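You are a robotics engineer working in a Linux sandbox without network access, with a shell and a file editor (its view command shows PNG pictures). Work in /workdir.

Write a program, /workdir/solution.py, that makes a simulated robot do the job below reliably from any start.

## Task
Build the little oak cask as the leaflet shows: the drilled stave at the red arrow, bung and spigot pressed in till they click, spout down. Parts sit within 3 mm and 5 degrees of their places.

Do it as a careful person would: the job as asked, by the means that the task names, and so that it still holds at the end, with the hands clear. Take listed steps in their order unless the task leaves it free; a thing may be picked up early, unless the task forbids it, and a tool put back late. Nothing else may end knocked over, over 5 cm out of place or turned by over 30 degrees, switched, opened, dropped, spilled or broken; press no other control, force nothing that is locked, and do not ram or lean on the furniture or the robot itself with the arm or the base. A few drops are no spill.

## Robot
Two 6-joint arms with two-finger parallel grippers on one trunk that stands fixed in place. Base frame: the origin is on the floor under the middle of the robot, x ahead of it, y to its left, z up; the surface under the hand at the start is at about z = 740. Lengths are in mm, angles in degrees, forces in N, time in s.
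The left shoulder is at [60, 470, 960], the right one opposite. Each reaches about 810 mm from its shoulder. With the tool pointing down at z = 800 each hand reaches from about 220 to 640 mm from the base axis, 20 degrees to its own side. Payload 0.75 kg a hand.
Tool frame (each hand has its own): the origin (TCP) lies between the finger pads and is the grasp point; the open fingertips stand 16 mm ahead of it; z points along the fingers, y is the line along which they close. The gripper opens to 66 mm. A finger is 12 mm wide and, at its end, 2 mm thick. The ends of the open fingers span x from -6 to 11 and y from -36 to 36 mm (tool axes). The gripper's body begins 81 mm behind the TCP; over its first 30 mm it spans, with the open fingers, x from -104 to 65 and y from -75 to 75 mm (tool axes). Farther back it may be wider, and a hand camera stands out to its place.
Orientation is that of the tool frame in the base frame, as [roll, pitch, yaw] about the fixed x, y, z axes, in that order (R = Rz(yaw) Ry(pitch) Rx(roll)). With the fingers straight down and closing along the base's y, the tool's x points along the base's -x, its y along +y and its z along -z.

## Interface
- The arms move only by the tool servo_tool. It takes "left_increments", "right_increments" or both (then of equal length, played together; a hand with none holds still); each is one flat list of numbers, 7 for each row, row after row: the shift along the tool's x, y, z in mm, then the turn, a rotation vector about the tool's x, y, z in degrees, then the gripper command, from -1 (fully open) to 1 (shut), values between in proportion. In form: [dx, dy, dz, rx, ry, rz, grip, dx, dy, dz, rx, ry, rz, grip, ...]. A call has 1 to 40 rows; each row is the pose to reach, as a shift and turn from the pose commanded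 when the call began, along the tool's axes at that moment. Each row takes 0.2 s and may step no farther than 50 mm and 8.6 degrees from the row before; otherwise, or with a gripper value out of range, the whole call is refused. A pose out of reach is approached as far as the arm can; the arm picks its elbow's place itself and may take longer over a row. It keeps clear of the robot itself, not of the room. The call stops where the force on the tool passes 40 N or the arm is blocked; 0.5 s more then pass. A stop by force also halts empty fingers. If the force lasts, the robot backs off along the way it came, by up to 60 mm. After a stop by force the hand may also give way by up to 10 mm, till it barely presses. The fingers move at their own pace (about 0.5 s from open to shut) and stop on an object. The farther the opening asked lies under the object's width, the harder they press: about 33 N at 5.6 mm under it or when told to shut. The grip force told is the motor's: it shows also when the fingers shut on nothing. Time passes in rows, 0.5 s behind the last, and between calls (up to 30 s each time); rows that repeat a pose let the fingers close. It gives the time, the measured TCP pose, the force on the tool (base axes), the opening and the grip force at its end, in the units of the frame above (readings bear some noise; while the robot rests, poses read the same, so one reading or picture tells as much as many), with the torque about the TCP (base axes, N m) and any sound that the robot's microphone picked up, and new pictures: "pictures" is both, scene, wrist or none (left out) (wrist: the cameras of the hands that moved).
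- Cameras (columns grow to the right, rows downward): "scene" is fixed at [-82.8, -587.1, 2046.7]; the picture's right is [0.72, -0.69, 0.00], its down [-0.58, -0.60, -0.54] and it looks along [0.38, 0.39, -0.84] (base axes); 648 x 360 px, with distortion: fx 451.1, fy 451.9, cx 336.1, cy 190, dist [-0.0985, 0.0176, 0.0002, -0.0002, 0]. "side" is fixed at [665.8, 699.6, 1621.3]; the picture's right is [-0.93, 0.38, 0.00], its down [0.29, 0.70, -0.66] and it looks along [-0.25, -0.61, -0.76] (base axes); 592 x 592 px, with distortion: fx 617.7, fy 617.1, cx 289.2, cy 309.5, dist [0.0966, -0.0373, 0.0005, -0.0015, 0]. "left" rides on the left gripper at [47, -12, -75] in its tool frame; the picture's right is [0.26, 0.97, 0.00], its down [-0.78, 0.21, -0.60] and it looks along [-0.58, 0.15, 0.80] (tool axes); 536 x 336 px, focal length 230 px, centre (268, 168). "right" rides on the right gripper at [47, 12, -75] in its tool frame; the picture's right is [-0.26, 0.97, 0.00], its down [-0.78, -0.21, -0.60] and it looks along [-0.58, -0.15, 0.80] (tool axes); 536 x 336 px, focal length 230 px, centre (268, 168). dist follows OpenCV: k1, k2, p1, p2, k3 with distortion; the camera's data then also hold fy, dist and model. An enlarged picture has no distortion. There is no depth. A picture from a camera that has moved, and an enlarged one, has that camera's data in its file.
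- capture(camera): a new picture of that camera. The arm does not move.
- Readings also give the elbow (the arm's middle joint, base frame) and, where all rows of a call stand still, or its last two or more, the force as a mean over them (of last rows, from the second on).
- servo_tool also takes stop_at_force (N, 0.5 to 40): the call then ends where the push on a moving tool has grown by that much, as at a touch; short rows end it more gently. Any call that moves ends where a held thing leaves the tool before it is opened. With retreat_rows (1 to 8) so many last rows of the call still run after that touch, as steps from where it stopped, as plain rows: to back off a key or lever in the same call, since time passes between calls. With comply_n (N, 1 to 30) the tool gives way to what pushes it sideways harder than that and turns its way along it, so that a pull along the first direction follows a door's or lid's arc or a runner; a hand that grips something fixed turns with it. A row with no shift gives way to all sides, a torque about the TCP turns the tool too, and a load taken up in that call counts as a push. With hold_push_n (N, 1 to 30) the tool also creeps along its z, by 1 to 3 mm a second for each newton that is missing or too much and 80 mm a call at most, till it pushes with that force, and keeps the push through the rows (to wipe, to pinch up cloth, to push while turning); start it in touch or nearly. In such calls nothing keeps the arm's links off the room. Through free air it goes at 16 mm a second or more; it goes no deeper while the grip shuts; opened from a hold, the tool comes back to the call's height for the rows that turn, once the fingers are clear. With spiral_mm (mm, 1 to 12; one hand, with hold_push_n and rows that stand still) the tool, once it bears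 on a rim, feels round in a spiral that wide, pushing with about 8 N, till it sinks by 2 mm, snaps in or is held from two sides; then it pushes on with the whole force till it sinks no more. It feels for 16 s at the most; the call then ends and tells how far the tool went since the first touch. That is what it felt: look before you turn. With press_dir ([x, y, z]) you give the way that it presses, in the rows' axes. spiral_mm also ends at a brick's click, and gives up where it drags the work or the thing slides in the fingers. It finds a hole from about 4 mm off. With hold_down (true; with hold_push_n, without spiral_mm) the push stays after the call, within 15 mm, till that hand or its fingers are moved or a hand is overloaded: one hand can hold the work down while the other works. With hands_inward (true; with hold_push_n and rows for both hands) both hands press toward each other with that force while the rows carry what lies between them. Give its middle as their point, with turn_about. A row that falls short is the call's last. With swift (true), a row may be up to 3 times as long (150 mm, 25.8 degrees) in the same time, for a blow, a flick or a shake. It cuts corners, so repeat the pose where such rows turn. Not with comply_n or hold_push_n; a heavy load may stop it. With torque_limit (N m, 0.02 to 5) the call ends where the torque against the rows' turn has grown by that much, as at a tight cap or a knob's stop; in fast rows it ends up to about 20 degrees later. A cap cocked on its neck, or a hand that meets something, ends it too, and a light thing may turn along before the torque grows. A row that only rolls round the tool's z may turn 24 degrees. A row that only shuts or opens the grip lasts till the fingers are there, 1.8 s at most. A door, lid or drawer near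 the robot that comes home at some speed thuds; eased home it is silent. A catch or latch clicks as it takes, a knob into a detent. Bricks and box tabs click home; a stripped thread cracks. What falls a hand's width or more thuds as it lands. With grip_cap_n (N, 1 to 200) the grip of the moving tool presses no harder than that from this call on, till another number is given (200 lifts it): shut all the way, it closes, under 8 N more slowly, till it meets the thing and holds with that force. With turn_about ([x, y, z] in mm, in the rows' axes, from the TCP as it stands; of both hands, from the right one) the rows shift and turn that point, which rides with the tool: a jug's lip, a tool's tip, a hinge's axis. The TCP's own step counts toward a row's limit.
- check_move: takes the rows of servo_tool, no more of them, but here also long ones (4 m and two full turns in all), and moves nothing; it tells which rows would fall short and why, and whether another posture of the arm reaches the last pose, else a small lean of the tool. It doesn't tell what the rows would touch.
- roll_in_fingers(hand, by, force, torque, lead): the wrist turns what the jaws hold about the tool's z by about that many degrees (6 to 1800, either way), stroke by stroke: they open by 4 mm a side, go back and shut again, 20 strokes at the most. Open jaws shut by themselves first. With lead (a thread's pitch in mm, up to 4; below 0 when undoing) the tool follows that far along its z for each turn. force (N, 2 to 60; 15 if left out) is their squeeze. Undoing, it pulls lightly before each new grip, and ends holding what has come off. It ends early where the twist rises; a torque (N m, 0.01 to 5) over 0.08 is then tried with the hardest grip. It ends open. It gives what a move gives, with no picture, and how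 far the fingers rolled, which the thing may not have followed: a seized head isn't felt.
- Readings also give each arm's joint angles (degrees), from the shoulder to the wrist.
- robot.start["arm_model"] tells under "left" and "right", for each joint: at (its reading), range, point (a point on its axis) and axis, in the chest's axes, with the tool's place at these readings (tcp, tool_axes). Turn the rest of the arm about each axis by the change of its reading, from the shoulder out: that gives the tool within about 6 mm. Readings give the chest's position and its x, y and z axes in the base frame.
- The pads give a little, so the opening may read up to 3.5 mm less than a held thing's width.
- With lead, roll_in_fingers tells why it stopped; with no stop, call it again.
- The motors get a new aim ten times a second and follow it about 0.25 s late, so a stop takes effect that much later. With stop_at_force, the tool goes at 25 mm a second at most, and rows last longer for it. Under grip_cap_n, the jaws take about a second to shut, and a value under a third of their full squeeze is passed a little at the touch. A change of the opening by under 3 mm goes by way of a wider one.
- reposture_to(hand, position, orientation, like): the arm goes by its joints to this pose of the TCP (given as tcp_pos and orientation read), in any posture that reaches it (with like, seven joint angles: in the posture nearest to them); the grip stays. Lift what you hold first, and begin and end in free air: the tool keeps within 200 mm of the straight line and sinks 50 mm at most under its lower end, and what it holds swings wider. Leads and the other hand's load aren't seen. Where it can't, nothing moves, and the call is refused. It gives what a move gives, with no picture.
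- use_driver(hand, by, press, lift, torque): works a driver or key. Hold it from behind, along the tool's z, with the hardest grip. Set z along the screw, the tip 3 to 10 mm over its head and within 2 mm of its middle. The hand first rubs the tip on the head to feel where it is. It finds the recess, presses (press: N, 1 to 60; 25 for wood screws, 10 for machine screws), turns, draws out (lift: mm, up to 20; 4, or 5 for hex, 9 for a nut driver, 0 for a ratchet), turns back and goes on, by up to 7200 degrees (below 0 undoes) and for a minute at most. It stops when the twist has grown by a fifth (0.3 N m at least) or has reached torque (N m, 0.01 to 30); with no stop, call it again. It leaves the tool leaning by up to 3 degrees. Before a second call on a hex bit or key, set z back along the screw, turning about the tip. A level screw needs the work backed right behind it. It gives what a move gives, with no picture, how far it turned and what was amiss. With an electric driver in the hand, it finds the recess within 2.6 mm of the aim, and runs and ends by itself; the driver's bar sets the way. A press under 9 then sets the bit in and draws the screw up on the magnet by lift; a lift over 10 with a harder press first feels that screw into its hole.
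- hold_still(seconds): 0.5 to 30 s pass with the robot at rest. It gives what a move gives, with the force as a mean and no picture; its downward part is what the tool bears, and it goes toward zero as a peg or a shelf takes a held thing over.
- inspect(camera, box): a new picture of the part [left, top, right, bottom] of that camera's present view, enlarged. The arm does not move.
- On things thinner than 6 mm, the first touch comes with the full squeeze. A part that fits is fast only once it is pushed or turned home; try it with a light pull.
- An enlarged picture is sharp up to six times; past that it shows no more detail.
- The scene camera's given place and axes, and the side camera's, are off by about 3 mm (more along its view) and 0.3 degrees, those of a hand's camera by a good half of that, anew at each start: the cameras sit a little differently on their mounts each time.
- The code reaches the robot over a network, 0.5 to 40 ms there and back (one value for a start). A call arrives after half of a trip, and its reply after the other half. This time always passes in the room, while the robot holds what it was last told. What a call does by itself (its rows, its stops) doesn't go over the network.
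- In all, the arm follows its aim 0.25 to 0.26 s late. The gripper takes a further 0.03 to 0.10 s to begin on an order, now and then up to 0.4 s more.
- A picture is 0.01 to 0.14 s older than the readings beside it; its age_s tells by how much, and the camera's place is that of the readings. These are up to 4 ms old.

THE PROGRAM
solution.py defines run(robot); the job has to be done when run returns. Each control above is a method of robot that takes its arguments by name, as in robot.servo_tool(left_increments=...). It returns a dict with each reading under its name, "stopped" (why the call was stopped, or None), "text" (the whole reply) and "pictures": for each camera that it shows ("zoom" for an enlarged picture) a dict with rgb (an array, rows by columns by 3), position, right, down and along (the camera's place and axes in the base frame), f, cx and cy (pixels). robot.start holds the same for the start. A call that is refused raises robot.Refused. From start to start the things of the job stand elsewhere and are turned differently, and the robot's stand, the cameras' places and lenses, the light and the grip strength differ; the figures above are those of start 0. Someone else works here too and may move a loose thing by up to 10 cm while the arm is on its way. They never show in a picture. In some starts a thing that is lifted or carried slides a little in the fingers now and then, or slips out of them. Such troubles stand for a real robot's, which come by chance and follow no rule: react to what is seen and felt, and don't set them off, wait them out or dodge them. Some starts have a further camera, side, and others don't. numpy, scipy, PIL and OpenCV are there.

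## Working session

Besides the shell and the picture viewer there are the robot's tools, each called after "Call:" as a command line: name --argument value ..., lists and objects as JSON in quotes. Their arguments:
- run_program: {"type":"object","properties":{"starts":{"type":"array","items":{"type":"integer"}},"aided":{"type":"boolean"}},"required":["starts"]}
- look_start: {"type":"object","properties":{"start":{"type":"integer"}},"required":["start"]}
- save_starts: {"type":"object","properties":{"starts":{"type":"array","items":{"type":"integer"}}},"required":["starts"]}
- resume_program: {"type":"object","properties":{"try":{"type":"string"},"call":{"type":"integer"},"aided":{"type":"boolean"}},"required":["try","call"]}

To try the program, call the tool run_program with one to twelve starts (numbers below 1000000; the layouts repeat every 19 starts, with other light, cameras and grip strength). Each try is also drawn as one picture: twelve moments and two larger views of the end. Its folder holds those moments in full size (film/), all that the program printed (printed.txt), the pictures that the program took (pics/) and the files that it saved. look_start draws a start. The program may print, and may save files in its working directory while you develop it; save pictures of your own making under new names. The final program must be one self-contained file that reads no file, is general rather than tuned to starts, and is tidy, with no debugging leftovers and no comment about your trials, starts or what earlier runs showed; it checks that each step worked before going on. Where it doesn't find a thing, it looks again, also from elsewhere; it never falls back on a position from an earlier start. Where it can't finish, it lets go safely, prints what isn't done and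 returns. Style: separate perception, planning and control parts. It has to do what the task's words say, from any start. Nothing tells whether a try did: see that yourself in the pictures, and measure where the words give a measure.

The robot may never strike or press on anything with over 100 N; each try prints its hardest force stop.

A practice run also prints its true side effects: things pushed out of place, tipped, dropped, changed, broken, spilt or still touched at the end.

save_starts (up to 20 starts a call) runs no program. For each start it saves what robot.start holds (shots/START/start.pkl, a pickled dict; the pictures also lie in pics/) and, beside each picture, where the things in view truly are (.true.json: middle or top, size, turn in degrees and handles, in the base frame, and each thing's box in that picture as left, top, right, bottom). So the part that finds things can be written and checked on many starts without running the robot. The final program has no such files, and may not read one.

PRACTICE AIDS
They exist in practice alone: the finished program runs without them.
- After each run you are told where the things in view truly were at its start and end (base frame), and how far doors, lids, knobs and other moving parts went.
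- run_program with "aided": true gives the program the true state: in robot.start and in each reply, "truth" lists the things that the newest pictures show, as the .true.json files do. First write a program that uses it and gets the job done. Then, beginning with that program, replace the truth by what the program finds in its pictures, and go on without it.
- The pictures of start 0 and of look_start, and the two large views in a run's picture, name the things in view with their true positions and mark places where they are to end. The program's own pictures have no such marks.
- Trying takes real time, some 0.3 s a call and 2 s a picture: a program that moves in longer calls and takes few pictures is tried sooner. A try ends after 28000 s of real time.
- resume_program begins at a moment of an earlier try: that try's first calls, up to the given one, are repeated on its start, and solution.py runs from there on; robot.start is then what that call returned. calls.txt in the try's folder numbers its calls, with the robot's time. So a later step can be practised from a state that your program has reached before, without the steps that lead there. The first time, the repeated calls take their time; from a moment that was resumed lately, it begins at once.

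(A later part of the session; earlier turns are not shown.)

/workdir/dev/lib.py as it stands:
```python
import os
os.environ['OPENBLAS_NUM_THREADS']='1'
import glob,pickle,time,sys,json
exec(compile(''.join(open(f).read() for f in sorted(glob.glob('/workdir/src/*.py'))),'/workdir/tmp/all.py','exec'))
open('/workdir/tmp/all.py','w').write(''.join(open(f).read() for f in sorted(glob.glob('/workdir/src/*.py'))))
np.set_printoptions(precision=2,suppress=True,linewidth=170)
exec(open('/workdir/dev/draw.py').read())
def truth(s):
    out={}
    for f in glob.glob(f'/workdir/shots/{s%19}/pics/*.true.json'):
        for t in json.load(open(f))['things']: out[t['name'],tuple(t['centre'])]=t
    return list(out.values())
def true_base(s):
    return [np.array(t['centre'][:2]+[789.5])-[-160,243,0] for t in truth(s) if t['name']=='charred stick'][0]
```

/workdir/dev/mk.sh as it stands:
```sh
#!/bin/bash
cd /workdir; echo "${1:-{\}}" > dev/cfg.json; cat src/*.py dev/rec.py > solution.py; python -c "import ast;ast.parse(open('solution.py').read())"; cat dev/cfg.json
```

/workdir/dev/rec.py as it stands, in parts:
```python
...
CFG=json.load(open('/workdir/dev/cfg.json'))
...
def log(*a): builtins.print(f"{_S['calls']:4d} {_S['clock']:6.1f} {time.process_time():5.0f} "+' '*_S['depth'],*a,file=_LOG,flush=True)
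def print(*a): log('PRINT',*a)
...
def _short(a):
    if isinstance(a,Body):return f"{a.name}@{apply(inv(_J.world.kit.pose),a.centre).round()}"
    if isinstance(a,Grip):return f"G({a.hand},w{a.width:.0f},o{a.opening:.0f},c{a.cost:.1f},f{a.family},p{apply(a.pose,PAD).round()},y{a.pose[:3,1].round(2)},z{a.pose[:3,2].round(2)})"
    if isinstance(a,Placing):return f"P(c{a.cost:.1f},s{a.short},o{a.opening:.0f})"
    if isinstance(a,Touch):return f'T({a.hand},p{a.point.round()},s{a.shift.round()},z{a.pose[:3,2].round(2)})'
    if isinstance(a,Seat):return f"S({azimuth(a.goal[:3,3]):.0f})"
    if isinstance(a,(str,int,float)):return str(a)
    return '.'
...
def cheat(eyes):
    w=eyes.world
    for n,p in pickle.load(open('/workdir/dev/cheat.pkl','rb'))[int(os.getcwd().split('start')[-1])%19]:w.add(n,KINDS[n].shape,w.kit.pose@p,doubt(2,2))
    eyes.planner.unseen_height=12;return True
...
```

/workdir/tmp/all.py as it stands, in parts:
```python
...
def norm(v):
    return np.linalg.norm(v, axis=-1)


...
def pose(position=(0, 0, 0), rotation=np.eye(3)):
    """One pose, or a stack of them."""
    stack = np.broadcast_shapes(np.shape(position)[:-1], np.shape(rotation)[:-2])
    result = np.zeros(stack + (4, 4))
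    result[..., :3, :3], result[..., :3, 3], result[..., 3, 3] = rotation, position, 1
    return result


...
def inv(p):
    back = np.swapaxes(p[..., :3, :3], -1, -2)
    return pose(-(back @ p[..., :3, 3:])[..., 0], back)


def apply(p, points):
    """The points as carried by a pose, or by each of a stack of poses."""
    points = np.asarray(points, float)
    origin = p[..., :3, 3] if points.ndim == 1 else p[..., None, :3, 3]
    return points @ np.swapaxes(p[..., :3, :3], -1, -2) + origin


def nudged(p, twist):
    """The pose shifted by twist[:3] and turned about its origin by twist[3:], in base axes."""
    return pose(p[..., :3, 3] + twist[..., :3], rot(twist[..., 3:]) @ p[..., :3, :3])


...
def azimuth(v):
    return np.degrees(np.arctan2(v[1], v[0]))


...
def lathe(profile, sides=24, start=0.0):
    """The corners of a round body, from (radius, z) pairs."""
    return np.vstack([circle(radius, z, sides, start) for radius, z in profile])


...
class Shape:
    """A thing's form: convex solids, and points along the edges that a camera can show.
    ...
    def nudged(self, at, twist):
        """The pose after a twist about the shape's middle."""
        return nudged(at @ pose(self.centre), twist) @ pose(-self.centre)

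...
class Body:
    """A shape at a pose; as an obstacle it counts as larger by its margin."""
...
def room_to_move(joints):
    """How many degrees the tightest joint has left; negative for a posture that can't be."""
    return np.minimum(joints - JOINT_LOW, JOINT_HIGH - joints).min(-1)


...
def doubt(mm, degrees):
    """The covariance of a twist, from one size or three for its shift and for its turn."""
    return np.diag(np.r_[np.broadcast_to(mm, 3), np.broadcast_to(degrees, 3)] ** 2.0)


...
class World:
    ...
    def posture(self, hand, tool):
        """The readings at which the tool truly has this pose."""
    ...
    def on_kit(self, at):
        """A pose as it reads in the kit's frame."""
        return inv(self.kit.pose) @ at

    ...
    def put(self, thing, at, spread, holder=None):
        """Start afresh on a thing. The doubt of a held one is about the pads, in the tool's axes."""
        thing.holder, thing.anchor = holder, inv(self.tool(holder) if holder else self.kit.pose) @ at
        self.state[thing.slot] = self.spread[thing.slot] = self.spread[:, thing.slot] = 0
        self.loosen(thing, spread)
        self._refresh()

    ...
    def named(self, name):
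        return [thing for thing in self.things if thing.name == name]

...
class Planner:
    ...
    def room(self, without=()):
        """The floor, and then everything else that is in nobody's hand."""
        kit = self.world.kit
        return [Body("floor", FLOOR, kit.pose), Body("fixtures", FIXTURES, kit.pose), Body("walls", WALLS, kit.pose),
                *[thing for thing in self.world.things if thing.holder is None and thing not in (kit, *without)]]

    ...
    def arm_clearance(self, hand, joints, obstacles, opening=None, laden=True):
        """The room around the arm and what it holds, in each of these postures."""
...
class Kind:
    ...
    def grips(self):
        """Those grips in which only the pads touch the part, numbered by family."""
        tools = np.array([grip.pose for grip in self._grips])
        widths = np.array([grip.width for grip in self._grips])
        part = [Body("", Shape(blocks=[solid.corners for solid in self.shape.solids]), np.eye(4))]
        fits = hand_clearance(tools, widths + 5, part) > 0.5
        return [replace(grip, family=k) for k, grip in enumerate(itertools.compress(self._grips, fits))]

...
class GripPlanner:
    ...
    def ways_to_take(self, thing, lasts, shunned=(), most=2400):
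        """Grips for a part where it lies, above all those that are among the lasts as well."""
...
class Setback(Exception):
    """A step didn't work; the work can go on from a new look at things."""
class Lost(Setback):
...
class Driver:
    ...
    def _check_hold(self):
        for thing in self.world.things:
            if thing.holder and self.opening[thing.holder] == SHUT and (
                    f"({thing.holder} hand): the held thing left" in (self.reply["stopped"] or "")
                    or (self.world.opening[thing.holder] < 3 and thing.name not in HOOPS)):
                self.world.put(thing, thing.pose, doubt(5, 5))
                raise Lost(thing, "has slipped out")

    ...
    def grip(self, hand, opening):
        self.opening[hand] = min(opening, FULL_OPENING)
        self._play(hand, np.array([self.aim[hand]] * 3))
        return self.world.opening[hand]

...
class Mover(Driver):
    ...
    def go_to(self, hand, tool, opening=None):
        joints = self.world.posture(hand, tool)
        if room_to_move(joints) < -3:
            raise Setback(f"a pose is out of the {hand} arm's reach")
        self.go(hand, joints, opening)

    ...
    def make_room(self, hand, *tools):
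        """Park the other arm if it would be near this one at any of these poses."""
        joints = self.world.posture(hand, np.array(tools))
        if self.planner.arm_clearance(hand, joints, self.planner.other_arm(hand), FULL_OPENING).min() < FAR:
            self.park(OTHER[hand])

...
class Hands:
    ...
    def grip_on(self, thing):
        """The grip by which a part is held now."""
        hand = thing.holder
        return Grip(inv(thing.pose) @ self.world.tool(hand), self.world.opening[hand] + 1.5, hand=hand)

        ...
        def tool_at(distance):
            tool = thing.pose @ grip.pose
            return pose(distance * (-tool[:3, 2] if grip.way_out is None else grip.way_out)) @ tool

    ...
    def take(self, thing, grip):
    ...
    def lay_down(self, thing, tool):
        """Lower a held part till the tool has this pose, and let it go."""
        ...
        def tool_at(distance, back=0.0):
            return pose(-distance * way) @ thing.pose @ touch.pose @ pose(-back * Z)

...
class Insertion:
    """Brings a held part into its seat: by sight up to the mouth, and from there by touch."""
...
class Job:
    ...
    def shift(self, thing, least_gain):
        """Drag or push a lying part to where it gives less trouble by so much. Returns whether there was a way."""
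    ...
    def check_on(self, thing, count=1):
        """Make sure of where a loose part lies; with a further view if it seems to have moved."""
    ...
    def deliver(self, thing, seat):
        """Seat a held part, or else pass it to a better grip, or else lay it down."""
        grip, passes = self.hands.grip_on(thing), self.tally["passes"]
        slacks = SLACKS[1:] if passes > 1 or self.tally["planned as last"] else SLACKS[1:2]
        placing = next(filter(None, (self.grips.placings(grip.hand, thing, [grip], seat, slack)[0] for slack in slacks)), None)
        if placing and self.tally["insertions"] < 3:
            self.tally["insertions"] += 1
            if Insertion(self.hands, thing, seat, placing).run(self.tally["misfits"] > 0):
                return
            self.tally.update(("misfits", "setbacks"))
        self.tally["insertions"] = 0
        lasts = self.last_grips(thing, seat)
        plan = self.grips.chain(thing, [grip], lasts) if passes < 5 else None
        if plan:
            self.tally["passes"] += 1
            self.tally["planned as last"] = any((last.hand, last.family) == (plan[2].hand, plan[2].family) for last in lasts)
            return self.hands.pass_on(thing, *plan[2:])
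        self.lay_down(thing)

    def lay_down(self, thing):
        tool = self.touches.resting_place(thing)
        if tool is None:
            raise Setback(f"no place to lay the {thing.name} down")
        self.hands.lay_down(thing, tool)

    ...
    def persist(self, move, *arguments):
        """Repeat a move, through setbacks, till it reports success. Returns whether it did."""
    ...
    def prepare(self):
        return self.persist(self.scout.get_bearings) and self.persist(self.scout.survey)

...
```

```bash
cd /workdir; head -c 900 runs/026_start90/calls.txt; echo; ls runs/026_start90 | grep -v -E "^(ck|v)[0-9]"; awk '$1>=955' runs/026_start90/log.txt | grep -E "miss fit|lid at|heard|CK|lean|grip " | cut -c1-150; cat dev/mock.py
```

```text
1 0.1 s capture
2 1.1 s reposture_to
3 3.2 s servo_tool
4 3.2 s capture
5 4.3 s reposture_to
6 7.3 s servo_tool
7 7.3 s inspect
8 7.3 s inspect
9 13.6 s servo_tool
10 13.6 s capture
11 18.5 s servo_tool
12 18.6 s capture
13 24.8 s servo_tool
14 28.6 s servo_tool
15 28.6 s capture
16 34.1 s servo_tool
17 34.1 s capture
18 40.6 s servo_tool
19 44.9 s servo_tool
20 44.9 s capture
21 50.2 s servo_tool
22 54.9 s servo_tool
23 54.9 s capture
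24 58.6 s servo_tool
25 58.6 s capture
26 63.0 s servo_tool
27 63.0 s capture
28 65.8 s servo_tool
29 65.8 s inspect
30 65.9 s inspect
31 76.5 s servo_tool
32 76.5 s capture
33 80.6 s servo_tool
34 80.7 s capture
35 84.8 s servo_tool
36 84.8 s capture
37 88.1 s servo_tool
38 88.1 s capture
39 93.7 s servo_tool
40 93.7 s capture
41 101.7 s servo_tool
42 101.7 s capture
43 104.0 s servo_tool
44 104.0 s capture
45 107.8 s servo_tool
46 107.8 s capture
47 110.
calls.txt
film.png
log.txt
moves.txt
paths.txt
printed.txt
solution.py
start.pkl
 963 2025.7   516  grip right 52.1 -> 51.8 F [4.8, 3.9, 1.7]
 964 2028.3   516  == CK lid S(0) seated 14
 967 2028.3   517   miss fit lid 3 views 208/0.55/697 [-0.82  0.1   0.68] home
 967 2028.3   517  == CK bung S(0) seated 15
 993 2093.0   529   grip left 0.0 -> 26.6 F [1.1, -0.4, 1.4]
 995 2094.9   529  == CK bung S(0) seated 15
1009 2118.6   534  lean left [-0.  0. -3.] F [-2.3, 1.4, 7.5] off [ 0.07  0.75 -2.25] ok
1012 2122.1   535   TEXT heard: snap
1012 2122.1   535   lean left [-0.  0. -7.] F [-3.4, 2.2, 15.4] off [-0.03  0.32  0.28] ok
1013 2123.4   535   lean left [ -0.   0. -12.] F [-1.6, 0.3, 22.9] off [0.15 0.41 0.04] ok
1014 2125.3   535  lean left [-0.  0. -1.] F [-1.1, 1.4, 4.5] off [-0.3  -0.18  0.29] ok
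1015 2125.3   535  lid at [  0.37   0.28 150.45]
1016 2127.3   535  grip left 40.1 -> 40.2 F [1.1, 0.2, 5.1]
1017 2129.8   535  == CK bung S(0) seated 15
1026 2142.2   538   miss fit iron hoop 5 views 135/0.67/319 [0.79 0.47 0.73] home
1026 2142.2   541   miss fit steel hoop 5 views 132/0.60/381 [0.67 0.17 0.8 ] home
1026 2142.2   541   miss fit brass hoop 5 views 110/0.57/346 [0.29 1.3  1.35] home
1026 2142.2   542   miss fit lid 5 views 167/0.50/665 [-0.    1.88  0.25] home
1026 2142.2   542  == CK lid S(0) seated 15
1030 2142.2   544   miss fit lid 4 views 136/0.51/520 [-0.09  1.34  0.42] home
1030 2142.2   544  == CK spigot S(180) seated 16
1041 2181.4   553   grip right 0.0 -> 14.9 F [-2.6, -4.4, 3.4]
1043 2183.4   553  == CK spigot S(180) seated 16
1056 2204.4   559  lean right [3. 0. 0.] F [-4.2, -1.9, -0.6] off [ 4.67 -1.96  2.17] ok
1060 2206.9   560   TEXT heard: snap
1060 2206.9   560   lean right [5. 0. 0.] F [-11.5, -7.5, 2.8] off [ 2.9  -1.34  1.85] ok
1061 2208.0   560   lean right [6.2 0.  0. ] F [-8.9, -3.3, -0.9] off [ 3.45 -1.35  2.17] ok
1062 2209.9   560  lean right [1. 0. 0.] F [-3.4, -2.0, -0.1] off [-0.33 -0.06  0.37] ok
1063 2211.2   560  grip right 28.4 -> 29.0 F [0.8, 1.6, -1.6]
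1064 2213.5   560  == CK spigot S(180) seated 16
# offline dry run of the whole job: ideal arms, belief = truth.  usage: mock.py layout [first seat] [press]
exec(open('/workdir/dev/lib.py').read());exec(open('/workdir/dev/fake.py').read())
import traceback
s=int(sys.argv[1]);first=int(sys.argv[2]) if len(sys.argv)>2 else 0;PRESS=len(sys.argv)>3
st=pickle.load(open(f'/workdir/shots/{s}/start.pkl','rb'))
class Mock:
    class Refused(Exception):pass
    start=st;t=0;calls=0;pics=0;width=0
    def __init__(m):
        m.q=dict(REST);m.cmd={h:forward(h,REST[h])[0] for h in HANDS};m.w={h:66. for h in HANDS}
    def reply(m):
        r=dict(stopped=None,text='',clock=m.t);m.calls+=1
        for h in HANDS:
            p=forward(h,m.q[h])[0];r.update({h+'_tcp_pos':p[:3,3],h+'_orientation':Rotation.from_matrix(p[:3,:3]).as_euler('xyz',degrees=True),h+'_gripper_width':m.w[h],h+'_force':[0,0,0]})
        return r
    def servo_tool(m,**k):
        (key,inc),=k.items();h=key.split('_')[0];R=np.reshape(inc,(-1,7));assert len(R)<=40 and np.abs(R[:,6]).max()<=1
        P=pose(R[:,:3],rot(R[:,3:6]));mm,dg=gap(np.vstack([np.eye(4)[None],P[:-1]]),P)
        if mm.max()>50 or dg.max()>8.6:raise m.Refused(f'step {mm.max()} {dg.max()}')
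        for p in P:
            a=backward(h,m.cmd[h]@p);m.q[h]=np.clip(m.q[h],a-FRICTION_LAG,a+FRICTION_LAG)
        m.cmd[h]=m.cmd[h]@P[-1];m.t+=.2*len(R)+.5;o=(1-R[-1,6])*33
        m.w[h]=o if o>1 else (m.w[h] if J.world.held_by(h) else m.width);return m.reply()
    def reposture_to(m,hand,**k):m.cmd[hand]=forward(hand,m.q[hand])[0];return m.reply()
robot=Mock();J=Job(robot);w=J.world;f=fake_world(s);w.kit.anchor=f.kit.anchor;w.read(robot.reply());J.mover.aim=dict(w.joints)
for t in f.things[1:]:w.add(t.name,t.shape,t.pose,doubt(1,1))
if not w.named('bung'):w.add('bung',BUNG,w.kit.pose@HOMES['bung'],doubt(1,1))
J.planner.unseen_height=12
def pic(self,c,around=None):robot.pics+=1;return self.outlook(c)
Driver.picture=pic
World.measure=lambda self,name,view,thing,*a,**k:Fit(thing.pose,doubt(.2,.2),50,.7,100,50)
World.doubt_between=lambda *a:.3
def locate(views,body,*a,**k):return Fit(body.pose,doubt(.2,.2),50-body.pose[2,3]*.001,.7,100,50)
Eyes.check_ends=lambda *a:False
done=set()
def fis(self,seat,views):
    h=0
    if PRESS and seat not in done and not seat.is_filled:
        h=seat.perches[1] if seat.name not in HOOPS else seat.engage-(150-73 if seat.name=='iron hoop' else 150-123.3 if seat.name=='steel hoop' else 8)
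    return Fit(w.on_kit(seat.at(h)),doubt(.2,.2),50,.7,100)
Eyes._fit_in_seat=fis
_c=Hands._close_on
def c(self,thing,grip):
    robot.width=grip.width-1;print(f'   grip {grip.hand} c{grip.cost:.1f} f{grip.family} w{grip.width:.0f}',end='');return _c(self,thing,grip)
Hands._close_on=c
_p=Hands.press
def p(self,thing,touch,*a):
    robot.width=0;print(f'   push {touch.hand}',end='');done.update(x for x in J.seats if x.thing is thing);return _p(self,thing,touch,*a)
Hands.press=p
_i=Insertion.run
def i(self,*a):print(f'   insert {self.hand} c{self.placing.cost:.1f} s{self.placing.short:.1f} o{self.placing.opening:.0f} tilt{angle(self.tool_at(0)[:3,2],-Z):.0f}',end='');return _i(self,*a)
Insertion.run=i
_l=Driver.lean
def l(self,hand,tool,point,force):
    r=_l(self,hand,tool,point,0*force);self.clicks+=norm(force)>6.5;return r
Driver.lean=l
_ff=first_finds
def first_finds(s,n):
    r=_ff(s,n)
    if len(r)<n:print(f' [views {len(r)}/{n}]',end='')
    return r
for k,seat in enumerate(J.seats):
    if k<first:
        t=[t for t in w.named(seat.name) if not t.seated][0];w.put(t,seat.at(0),doubt(.2,.2));seat.thing=t;w.count_as_seated(t);continue
    t0,T0=time.process_time(),robot.t;print(k,seat.name,end='')
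    ok=J.persist(J.advance,seat);print(f' | {ok} cpu {time.process_time()-t0:.0f} sim {robot.t-T0:.0f}',flush=True)
    if not ok:break
    if seat is J.stages[0][-1] or seat is J.stages[1][-1]:J.persist(J.review,J.stages[seat is J.stages[1][-1]])
J.persist(J.withdraw);print('sim',round(robot.t),'calls',robot.calls,'pics',robot.pics,'cpu',round(time.process_time()))
```

```bash
cd /workdir; python - <<'E'
import pickle
c=pickle.load(open('dev/cheat.pkl','rb'));print({k:len(v) for k,v in (c.items() if isinstance(c,dict) else enumerate(c))});print([n for n,p in c[9]])
E
cat > dev/x_drop.py <<'E'
def experiment(J):
    s=int(os.getcwd().split('start')[-1]);w=J.world
    J.prepare()
    if s%19==9:
        at=lambda xy:min(w.named('stave'),key=lambda t:norm(apply(inv(w.kit.pose),t.centre)[:2]-xy))
        a,b=at((186,203)),at((184,111))
        J.check_on(a);J.hands.take(a,min(J.grips.ways_to_take(a,[]),key=lambda g:g.cost));J.lay_down(a)
        cask=Body('cask',Shape(blocks=[lathe([(62,0),(56,150)])]),w.kit.pose);_r=Planner.room
        Planner.room=lambda self,*k:_r(self,*k)+[cask]
        def go():
            t=at((170,80));J.check_on(t,2)
            g=min(J.grips.ways_to_take(t,[]),key=lambda g:g.cost,default=None);log('STATE',_short(t),azimuth(w.on_kit(t.pose)[:3,2]),g and _short(g))
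            if time.time()-_T0>CFG['limit']:raise _Stop
            if (not g or g.cost>3.3+.4*J.tally['shifts']) and J.shift(t,-2):return False
            if not g:raise Setback('no way')
            J.hands.take(t,g);log('READY');raise _Stop
        J.persist(go);return
    seat=J.seats[14 if s%2 else 16];n=[0]
    def run(self,*a):
        tool=self.tool_at(seat.engage+20,1)
        if seat.name=='lid':tool=pose([-20,-190,-90])@tool
        else:tool=pose([-15,35*(-1)**(n[0]+s//2),0])@tool
        n[0]+=1;log('READY',n[0],_short(J.hands.grip_on(self.thing)))
        if n[0]==4:raise _Stop
        if seat.name=='lid' and n[0]==2:
            T=nudged(tool,np.c_[np.zeros((400,3)),np.random.default_rng(0).normal(size=(400,3))*70]);up=(T@inv(w.tool(self.hand))@self.thing.pose)[:,2,2]
            q=w.posture(self.hand,T);ok=(room_to_move(q)>6)&(J.planner.arm_clearance(self.hand,q,J.planner.room(),66)>15);tool=T[np.where(ok,up,9).argmin()];log('tilted',up[ok].min())
        self.mover.make_room(self.hand,tool);self.mover.go_to(self.hand,tool)
        self.mover.grip(self.hand,66);w.put(self.thing,self.thing.pose,doubt(5,5));J.tally['insertions']=0
        raise Lost(self.thing,'has slipped out')
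    Insertion.run=run
    J.persist(J.advance,seat)
E
dev/mk.sh '{"limit":620,"exp":"/workdir/dev/x_drop.py","cheat":1}'; timeout 200 python -u dev/mock.py 3 14 | tail -5
```

```text
{0: 17, 1: 17, 2: 17, 3: 17, 4: 17, 6: 17, 7: 17, 9: 17, 13: 17, 14: 17, 15: 17, 16: 17}
['stick', 'spigot', 'tap stave', 'stave', 'stave', 'stave', 'stave', 'stave', 'stave', 'stave', 'stave', 'stave', 'iron hoop', 'steel hoop', 'brass hoop', 'lid', 'bung']
{"limit":620,"exp":"/workdir/dev/x_drop.py","cheat":1}
14 lid   grip right c0.0 f30 w40   insert right c0.1 s0.0 o52 tilt45 | True cpu 2 sim 40
15 bung   grip right c1.4 f61 w28   insert right c0.2 s0.0 o40 tilt45 | True cpu 2 sim 43
16 spigot   grip right c0.2 f42 w15   insert right c0.2 s0.0 o28 tilt30 | True cpu 2 sim 46
sim 160 calls 63 pics 48 cpu 8
```

Call:
run_program --starts '[66,28,0,2,14,1,3]'

```text
start 66: the program ran to its end; ended at 319 s after 164 calls; force stops 0; side effects: none; picture: runs/027_start66/film.png
truly, at the start (base frame, mm): tap stave middle [397.0, 120.0, 836.0], turned -90.0 degrees; oak stave middle [471.0, 142.0, 773.0], turned 134.0 degrees; oak stave middle [379.0, 369.0, 763.0], turned 132.0 degrees; oak stave middle [558.0, 228.0, 756.0], turned -173.0 degrees; oak stave middle [654.0, 133.0, 772.0], turned -105.0 degrees; oak stave middle [502.0, 120.0, 836.0], turned -90.0 degrees; oak stave middle [652.0, 41.0, 769.0], turned -50.0 degrees; oak stave middle [367.0, 379.0, 746.0], turned -88.0 degrees; oak stave middle [365.0, 276.0, 774.0], turned 108.0 degrees; oak stave middle [397.0, 174.0, 836.0], turned -90.0 degrees; iron hoop middle [548.0, -440.0, 759.0], turned 82.0 degrees; steel hoop middle [323.0, -265.0, 758.0], turned -86.0 degrees; brass hoop middle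 [340.0, -488.0, 757.0], turned -142.0 degrees; charred stick middle [308.0, 173.0, 813.0], turned -90.0 degrees; cask lid middle [522.0, -253.0, 766.0], turned 138.0 degrees; cork bung middle [308.0, 117.0, 771.0], turned -90.0 degrees
truly, at the end (base frame, mm): tap stave middle [397.0, 120.0, 836.0], turned -90.0 degrees; oak stave middle [471.0, 142.0, 773.0], turned 134.0 degrees; oak stave middle [379.0, 369.0, 763.0], turned 133.0 degrees; oak stave middle [556.0, 228.0, 756.0], turned 179.0 degrees; oak stave middle [491.0, 425.0, 749.0], turned 43.0 degrees; oak stave middle [502.0, 120.0, 836.0], turned -90.0 degrees; oak stave middle [622.0, -11.0, 749.0], turned -24.0 degrees; oak stave middle [367.0, 379.0, 746.0], turned -88.0 degrees; oak stave middle [365.0, 276.0, 774.0], turned 108.0 degrees; oak stave middle [397.0, 174.0, 836.0], turned -90.0 degrees; iron hoop middle [548.0, -440.0, 759.0], turned 82.0 degrees; steel hoop middle [323.0, -265.0, 758.0], turned -86.0 degrees; brass hoop middle [340.0, -488.0, 757.0], turned -142.0 degrees; charred stick middle [308.0, 173.0, 813.0], turned -90.0 degrees; cask lid middle [522.0, -253.0, 766.0], turned 138.0 degrees; cork bung middle [308.0, 117.0, 771.0], turned -90.0 degrees
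seated 0 cpu 73

start 28: the program ran to its end; ended at 286 s after 153 calls; force stops 0; side effects: cask stave is still touched; picture: runs/027_start28/film.png
truly, at the start (base frame, mm): tap stave middle [397.0, 120.0, 836.0], turned -90.0 degrees; oak stave middle [471.0, 142.0, 773.0], turned 134.0 degrees; oak stave middle [380.0, 369.0, 763.0], turned 132.0 degrees; oak stave middle [558.0, 228.0, 756.0], turned -173.0 degrees; oak stave middle [654.0, 133.0, 772.0], turned -105.0 degrees; oak stave middle [502.0, 120.0, 836.0], turned -90.0 degrees; oak stave middle [652.0, 41.0, 769.0], turned -50.0 degrees; oak stave middle [367.0, 379.0, 746.0], turned -88.0 degrees; oak stave middle [365.0, 276.0, 774.0], turned 108.0 degrees; oak stave middle [397.0, 174.0, 836.0], turned -90.0 degrees; iron hoop middle [548.0, -441.0, 759.0], turned 82.0 degrees; steel hoop middle [323.0, -265.0, 758.0], turned -86.0 degrees; brass hoop middle [340.0, -488.0, 757.0], turned -142.0 degrees; charred stick middle [308.0, 173.0, 813.0], turned -90.0 degrees; cask lid middle [522.0, -253.0, 766.0], turned 138.0 degrees; cork bung middle [308.0, 117.0, 771.0], turned -90.0 degrees
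truly, at the end (base frame, mm): tap stave middle [397.0, 120.0, 836.0], turned -90.0 degrees; oak stave middle [471.0, 142.0, 773.0], turned 134.0 degrees; oak stave middle [379.0, 369.0, 763.0], turned 132.0 degrees; oak stave middle [555.0, 228.0, 756.0], turned -179.0 degrees; oak stave middle [492.0, 426.0, 749.0], turned 47.0 degrees; oak stave middle [502.0, 120.0, 836.0], turned -90.0 degrees; oak stave middle [619.0, -38.0, 773.0], turned -22.0 degrees; oak stave middle [367.0, 379.0, 746.0], turned -88.0 degrees; oak stave middle [365.0, 276.0, 774.0], turned 108.0 degrees; oak stave middle [397.0, 174.0, 836.0], turned -90.0 degrees; iron hoop middle [548.0, -441.0, 759.0], turned 82.0 degrees; steel hoop middle [323.0, -265.0, 758.0], turned -86.0 degrees; brass hoop middle [340.0, -488.0, 757.0], turned -142.0 degrees; charred stick middle [308.0, 173.0, 813.0], turned -90.0 degrees; cask lid middle [522.0, -253.0, 766.0], turned 138.0 degrees; cork bung middle [308.0, 117.0, 771.0], turned -90.0 degrees
seated 0 cpu 54

start 0: the program ran to its end; ended at 578 s after 290 calls; force stops 0; side effects: none; picture: runs/027_start0/film.png
truly, at the start (base frame, mm): tap stave middle [447.0, 170.0, 836.0], turned -90.0 degrees; oak stave middle [474.0, 140.0, 776.0], turned -72.0 degrees; oak stave middle [507.0, 350.0, 758.0], turned -176.0 degrees; oak stave middle [672.0, 308.0, 755.0], turned -89.0 degrees; oak stave middle [552.0, 224.0, 836.0], turned -90.0 degrees; oak stave middle [628.0, 254.0, 763.0], turned 154.0 degrees; oak stave middle [639.0, 70.0, 753.0], turned 31.0 degrees; oak stave middle [397.0, 364.0, 756.0], turned 121.0 degrees; oak stave middle [412.0, 404.0, 764.0], turned -169.0 degrees; oak stave middle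 [460.0, 228.0, 774.0], turned 80.0 degrees; iron hoop middle [566.0, -406.0, 760.0], turned 19.0 degrees; steel hoop middle [359.0, -115.0, 758.0], turned 96.0 degrees; brass hoop middle [355.0, -335.0, 758.0], turned -30.0 degrees; charred stick middle [358.0, 223.0, 813.0], turned -90.0 degrees; cask lid middle [600.0, -199.0, 766.0], turned -16.0 degrees; cork bung middle [321.0, 145.0, 764.0], turned -43.0 degrees
truly, at the end (base frame, mm): tap stave middle [447.0, 170.0, 836.0], turned -90.0 degrees; oak stave middle [474.0, 140.0, 776.0], turned -72.0 degrees; oak stave middle [507.0, 350.0, 758.0], turned -176.0 degrees; oak stave middle [673.0, 308.0, 755.0], turned -89.0 degrees; oak stave middle [552.0, 224.0, 836.0], turned -90.0 degrees; oak stave middle [628.0, 254.0, 763.0], turned 153.0 degrees; oak stave middle [639.0, 70.0, 753.0], turned 30.0 degrees; oak stave middle [397.0, 364.0, 756.0], turned 121.0 degrees; oak stave middle [412.0, 405.0, 764.0], turned -169.0 degrees; oak stave middle [460.0, 228.0, 774.0], turned 80.0 degrees; iron hoop middle [566.0, -406.0, 760.0], turned 19.0 degrees; steel hoop middle [359.0, -115.0, 758.0], turned 96.0 degrees; brass hoop middle [355.0, -335.0, 758.0], turned -30.0 degrees; charred stick middle [358.0, 223.0, 813.0], turned -90.0 degrees; cask lid middle [600.0, -199.0, 766.0], turned -16.0 degrees; cork bung middle [321.0, 145.0, 764.0], turned -43.0 degrees
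seated 0 cpu 52

start 2: the program ran to its end; ended at 568 s after 296 calls; force stops 0; side effects: none; picture: runs/027_start2/film.png
truly, at the start (base frame, mm): tap stave middle [447.0, 220.0, 836.0], turned -90.0 degrees; oak stave middle [401.0, 135.0, 756.0], turned -176.0 degrees; oak stave middle [614.0, 399.0, 768.0], turned -82.0 degrees; oak stave middle [606.0, 324.0, 756.0], turned -174.0 degrees; oak stave middle [500.0, 279.0, 756.0], turned 11.0 degrees; oak stave middle [667.0, 259.0, 755.0], turned -45.0 degrees; oak stave middle [637.0, 111.0, 757.0], turned -151.0 degrees; oak stave middle [446.0, 529.0, 749.0], turned 6.0 degrees; oak stave middle [447.0, 328.0, 836.0], turned -90.0 degrees; oak stave middle [352.0, 379.0, 758.0], turned 32.0 degrees; iron hoop middle [640.0, -321.0, 758.0], turned -70.0 degrees; steel hoop middle [401.0, -150.0, 758.0], turned -90.0 degrees; brass hoop middle [369.0, -300.0, 758.0], turned -13.0 degrees; charred stick middle [358.0, 273.0, 813.0], turned -90.0 degrees; cask lid middle [551.0, -145.0, 766.0], turned -90.0 degrees; cork bung middle [298.0, 231.0, 754.0], turned 41.0 degrees
truly, at the end (base frame, mm): tap stave middle [447.0, 220.0, 836.0], turned -90.0 degrees; oak stave middle [401.0, 139.0, 756.0], turned -178.0 degrees; oak stave middle [615.0, 399.0, 768.0], turned -81.0 degrees; oak stave middle [606.0, 324.0, 756.0], turned -174.0 degrees; oak stave middle [500.0, 279.0, 756.0], turned 11.0 degrees; oak stave middle [667.0, 259.0, 755.0], turned -45.0 degrees; oak stave middle [637.0, 111.0, 757.0], turned -151.0 degrees; oak stave middle [446.0, 529.0, 749.0], turned 6.0 degrees; oak stave middle [447.0, 328.0, 836.0], turned -90.0 degrees; oak stave middle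 [352.0, 379.0, 758.0], turned 32.0 degrees; iron hoop middle [640.0, -321.0, 758.0], turned -70.0 degrees; steel hoop middle [401.0, -150.0, 758.0], turned -90.0 degrees; brass hoop middle [369.0, -300.0, 758.0], turned -13.0 degrees; charred stick middle [358.0, 273.0, 813.0], turned -90.0 degrees; cask lid middle [551.0, -145.0, 766.0], turned -90.0 degrees; cork bung middle [298.0, 231.0, 754.0], turned 41.0 degrees
seated 0 cpu 53

start 14: the program ran to its end; ended at 565 s after 230 calls; force stops 0; side effects: none; picture: runs/027_start14/film.png
truly, at the start (base frame, mm): tap stave middle [505.0, 179.0, 838.0], turned -90.0 degrees; oak stave middle [475.0, 125.0, 784.0], turned -38.0 degrees; oak stave middle [555.0, 306.0, 756.0], turned -174.0 degrees; oak stave middle [689.0, 404.0, 749.0], turned 41.0 degrees; oak stave middle [673.0, 196.0, 756.0], turned -167.0 degrees; oak stave middle [537.0, 147.0, 756.0], turned -179.0 degrees; oak stave middle [602.0, 116.0, 836.0], turned -90.0 degrees; oak stave middle [440.0, 433.0, 755.0], turned 12.0 degrees; oak stave middle [526.0, 270.0, 773.0], turned 83.0 degrees; oak stave middle [497.0, 224.0, 836.0], turned -90.0 degrees; iron hoop middle [640.0, -408.0, 758.0], turned -68.0 degrees; steel hoop middle [391.0, -139.0, 758.0], turned -71.0 degrees; brass hoop middle [424.0, -371.0, 758.0], turned -30.0 degrees; charred stick middle [408.0, 223.0, 813.0], turned -90.0 degrees; cask lid middle [567.0, -182.0, 766.0], turned -103.0 degrees; cork bung middle [374.0, 130.0, 763.0], turned -65.0 degrees
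truly, at the end (base frame, mm): tap stave middle [505.0, 179.0, 838.0], turned -90.0 degrees; oak stave middle [475.0, 125.0, 784.0], turned -37.0 degrees; oak stave middle [555.0, 306.0, 756.0], turned -174.0 degrees; oak stave middle [689.0, 404.0, 749.0], turned 41.0 degrees; oak stave middle [673.0, 196.0, 756.0], turned -167.0 degrees; oak stave middle [537.0, 147.0, 756.0], turned -179.0 degrees; oak stave middle [602.0, 116.0, 836.0], turned -90.0 degrees; oak stave middle [440.0, 433.0, 755.0], turned 12.0 degrees; oak stave middle [526.0, 269.0, 773.0], turned 83.0 degrees; oak stave middle [497.0, 224.0, 836.0], turned -90.0 degrees; iron hoop middle [640.0, -408.0, 758.0], turned -68.0 degrees; steel hoop middle [391.0, -139.0, 758.0], turned -71.0 degrees; brass hoop middle [424.0, -371.0, 758.0], turned -30.0 degrees; charred stick middle [408.0, 223.0, 813.0], turned -90.0 degrees; cask lid middle [567.0, -182.0, 766.0], turned -103.0 degrees; cork bung middle [374.0, 130.0, 763.0], turned -65.0 degrees
seated 0 cpu 102

start 1: the program ran to its end; ended at 209 s after 93 calls; force stops 0; side effects: cask lid is still touched; picture: runs/027_start1/film.png
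truly, at the start (base frame, mm): tap stave middle [497.0, 220.0, 836.0], turned -90.0 degrees; oak stave middle [547.0, 223.0, 771.0], turned 178.0 degrees; oak stave middle [577.0, 464.0, 768.0], turned 139.0 degrees; oak stave middle [733.0, 326.0, 762.0], turned -88.0 degrees; oak stave middle [602.0, 274.0, 836.0], turned -90.0 degrees; oak stave middle [663.0, 299.0, 760.0], turned -141.0 degrees; oak stave middle [675.0, 240.0, 766.0], turned 164.0 degrees; oak stave middle [471.0, 536.0, 749.0], turned -5.0 degrees; oak stave middle [611.0, 449.0, 756.0], turned -79.0 degrees; oak stave middle [549.0, 243.0, 756.0], turned -168.0 degrees; iron hoop middle [601.0, -386.0, 759.0], turned 52.0 degrees; steel hoop middle [403.0, -165.0, 758.0], turned -122.0 degrees; brass hoop middle [426.0, -365.0, 758.0], turned 6.0 degrees; charred stick middle [408.0, 273.0, 813.0], turned -90.0 degrees; cask lid middle [592.0, -197.0, 766.0], turned -59.0 degrees; cork bung middle [445.0, 217.0, 764.0], turned -34.0 degrees
truly, at the end (base frame, mm): tap stave middle [497.0, 220.0, 836.0], turned -90.0 degrees; oak stave middle [547.0, 223.0, 771.0], turned 178.0 degrees; oak stave middle [577.0, 464.0, 768.0], turned 139.0 degrees; oak stave middle [733.0, 326.0, 762.0], turned -88.0 degrees; oak stave middle [602.0, 274.0, 836.0], turned -90.0 degrees; oak stave middle [663.0, 299.0, 760.0], turned -141.0 degrees; oak stave middle [675.0, 240.0, 766.0], turned 164.0 degrees; oak stave middle [471.0, 536.0, 749.0], turned -5.0 degrees; oak stave middle [611.0, 449.0, 756.0], turned -79.0 degrees; oak stave middle [549.0, 243.0, 756.0], turned -168.0 degrees; iron hoop middle [601.0, -386.0, 759.0], turned 52.0 degrees; steel hoop middle [403.0, -165.0, 758.0], turned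 -122.0 degrees; brass hoop middle [426.0, -365.0, 758.0], turned 6.0 degrees; charred stick middle [408.0, 273.0, 813.0], turned -90.0 degrees; cask lid middle [612.0, -155.0, 789.0], turned 77.0 degrees; cork bung middle [445.0, 217.0, 764.0], turned -34.0 degrees
seated 0 cpu 12

start 3: the program ran to its end; ended at 252 s after 122 calls; force stops 0; side effects: cask lid is still touched; picture: runs/027_start3/film.png
truly, at the start (base frame, mm): tap stave middle [447.0, 120.0, 836.0], turned -90.0 degrees; oak stave middle [445.0, 21.0, 766.0], turned -88.0 degrees; oak stave middle [600.0, 325.0, 756.0], turned 38.0 degrees; oak stave middle [552.0, 228.0, 836.0], turned -90.0 degrees; oak stave middle [490.0, 257.0, 756.0], turned -172.0 degrees; oak stave middle [500.0, 198.0, 773.0], turned -169.0 degrees; oak stave middle [645.0, 87.0, 789.0], turned 103.0 degrees; oak stave middle [405.0, 393.0, 746.0], turned 117.0 degrees; oak stave middle [403.0, 349.0, 754.0], turned 118.0 degrees; oak stave middle [447.0, 174.0, 836.0], turned -90.0 degrees; iron hoop middle [548.0, -435.0, 760.0], turned 79.0 degrees; steel hoop middle [359.0, -235.0, 758.0], turned 86.0 degrees; brass hoop middle [340.0, -442.0, 756.0], turned -22.0 degrees; charred stick middle [358.0, 173.0, 813.0], turned -90.0 degrees; cask lid middle [554.0, -257.0, 766.0], turned -176.0 degrees; cork bung middle [358.0, 117.0, 771.0], turned -90.0 degrees
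truly, at the end (base frame, mm): tap stave middle [447.0, 120.0, 836.0], turned -90.0 degrees; oak stave middle [445.0, 21.0, 766.0], turned -88.0 degrees; oak stave middle [600.0, 325.0, 756.0], turned 38.0 degrees; oak stave middle [552.0, 229.0, 836.0], turned -90.0 degrees; oak stave middle [490.0, 257.0, 756.0], turned -172.0 degrees; oak stave middle [500.0, 198.0, 773.0], turned -169.0 degrees; oak stave middle [645.0, 87.0, 789.0], turned 103.0 degrees; oak stave middle [405.0, 393.0, 746.0], turned 117.0 degrees; oak stave middle [403.0, 349.0, 754.0], turned 118.0 degrees; oak stave middle [447.0, 174.0, 836.0], turned -90.0 degrees; iron hoop middle [548.0, -436.0, 760.0], turned 79.0 degrees; steel hoop middle [359.0, -235.0, 758.0], turned 86.0 degrees; brass hoop middle [340.0, -442.0, 756.0], turned -22.0 degrees; charred stick middle [358.0, 173.0, 813.0], turned -90.0 degrees; cask lid middle [496.0, -259.0, 793.0], turned -34.0 degrees; cork bung middle [358.0, 117.0, 771.0], turned -90.0 degrees
seated 0 cpu 16
```

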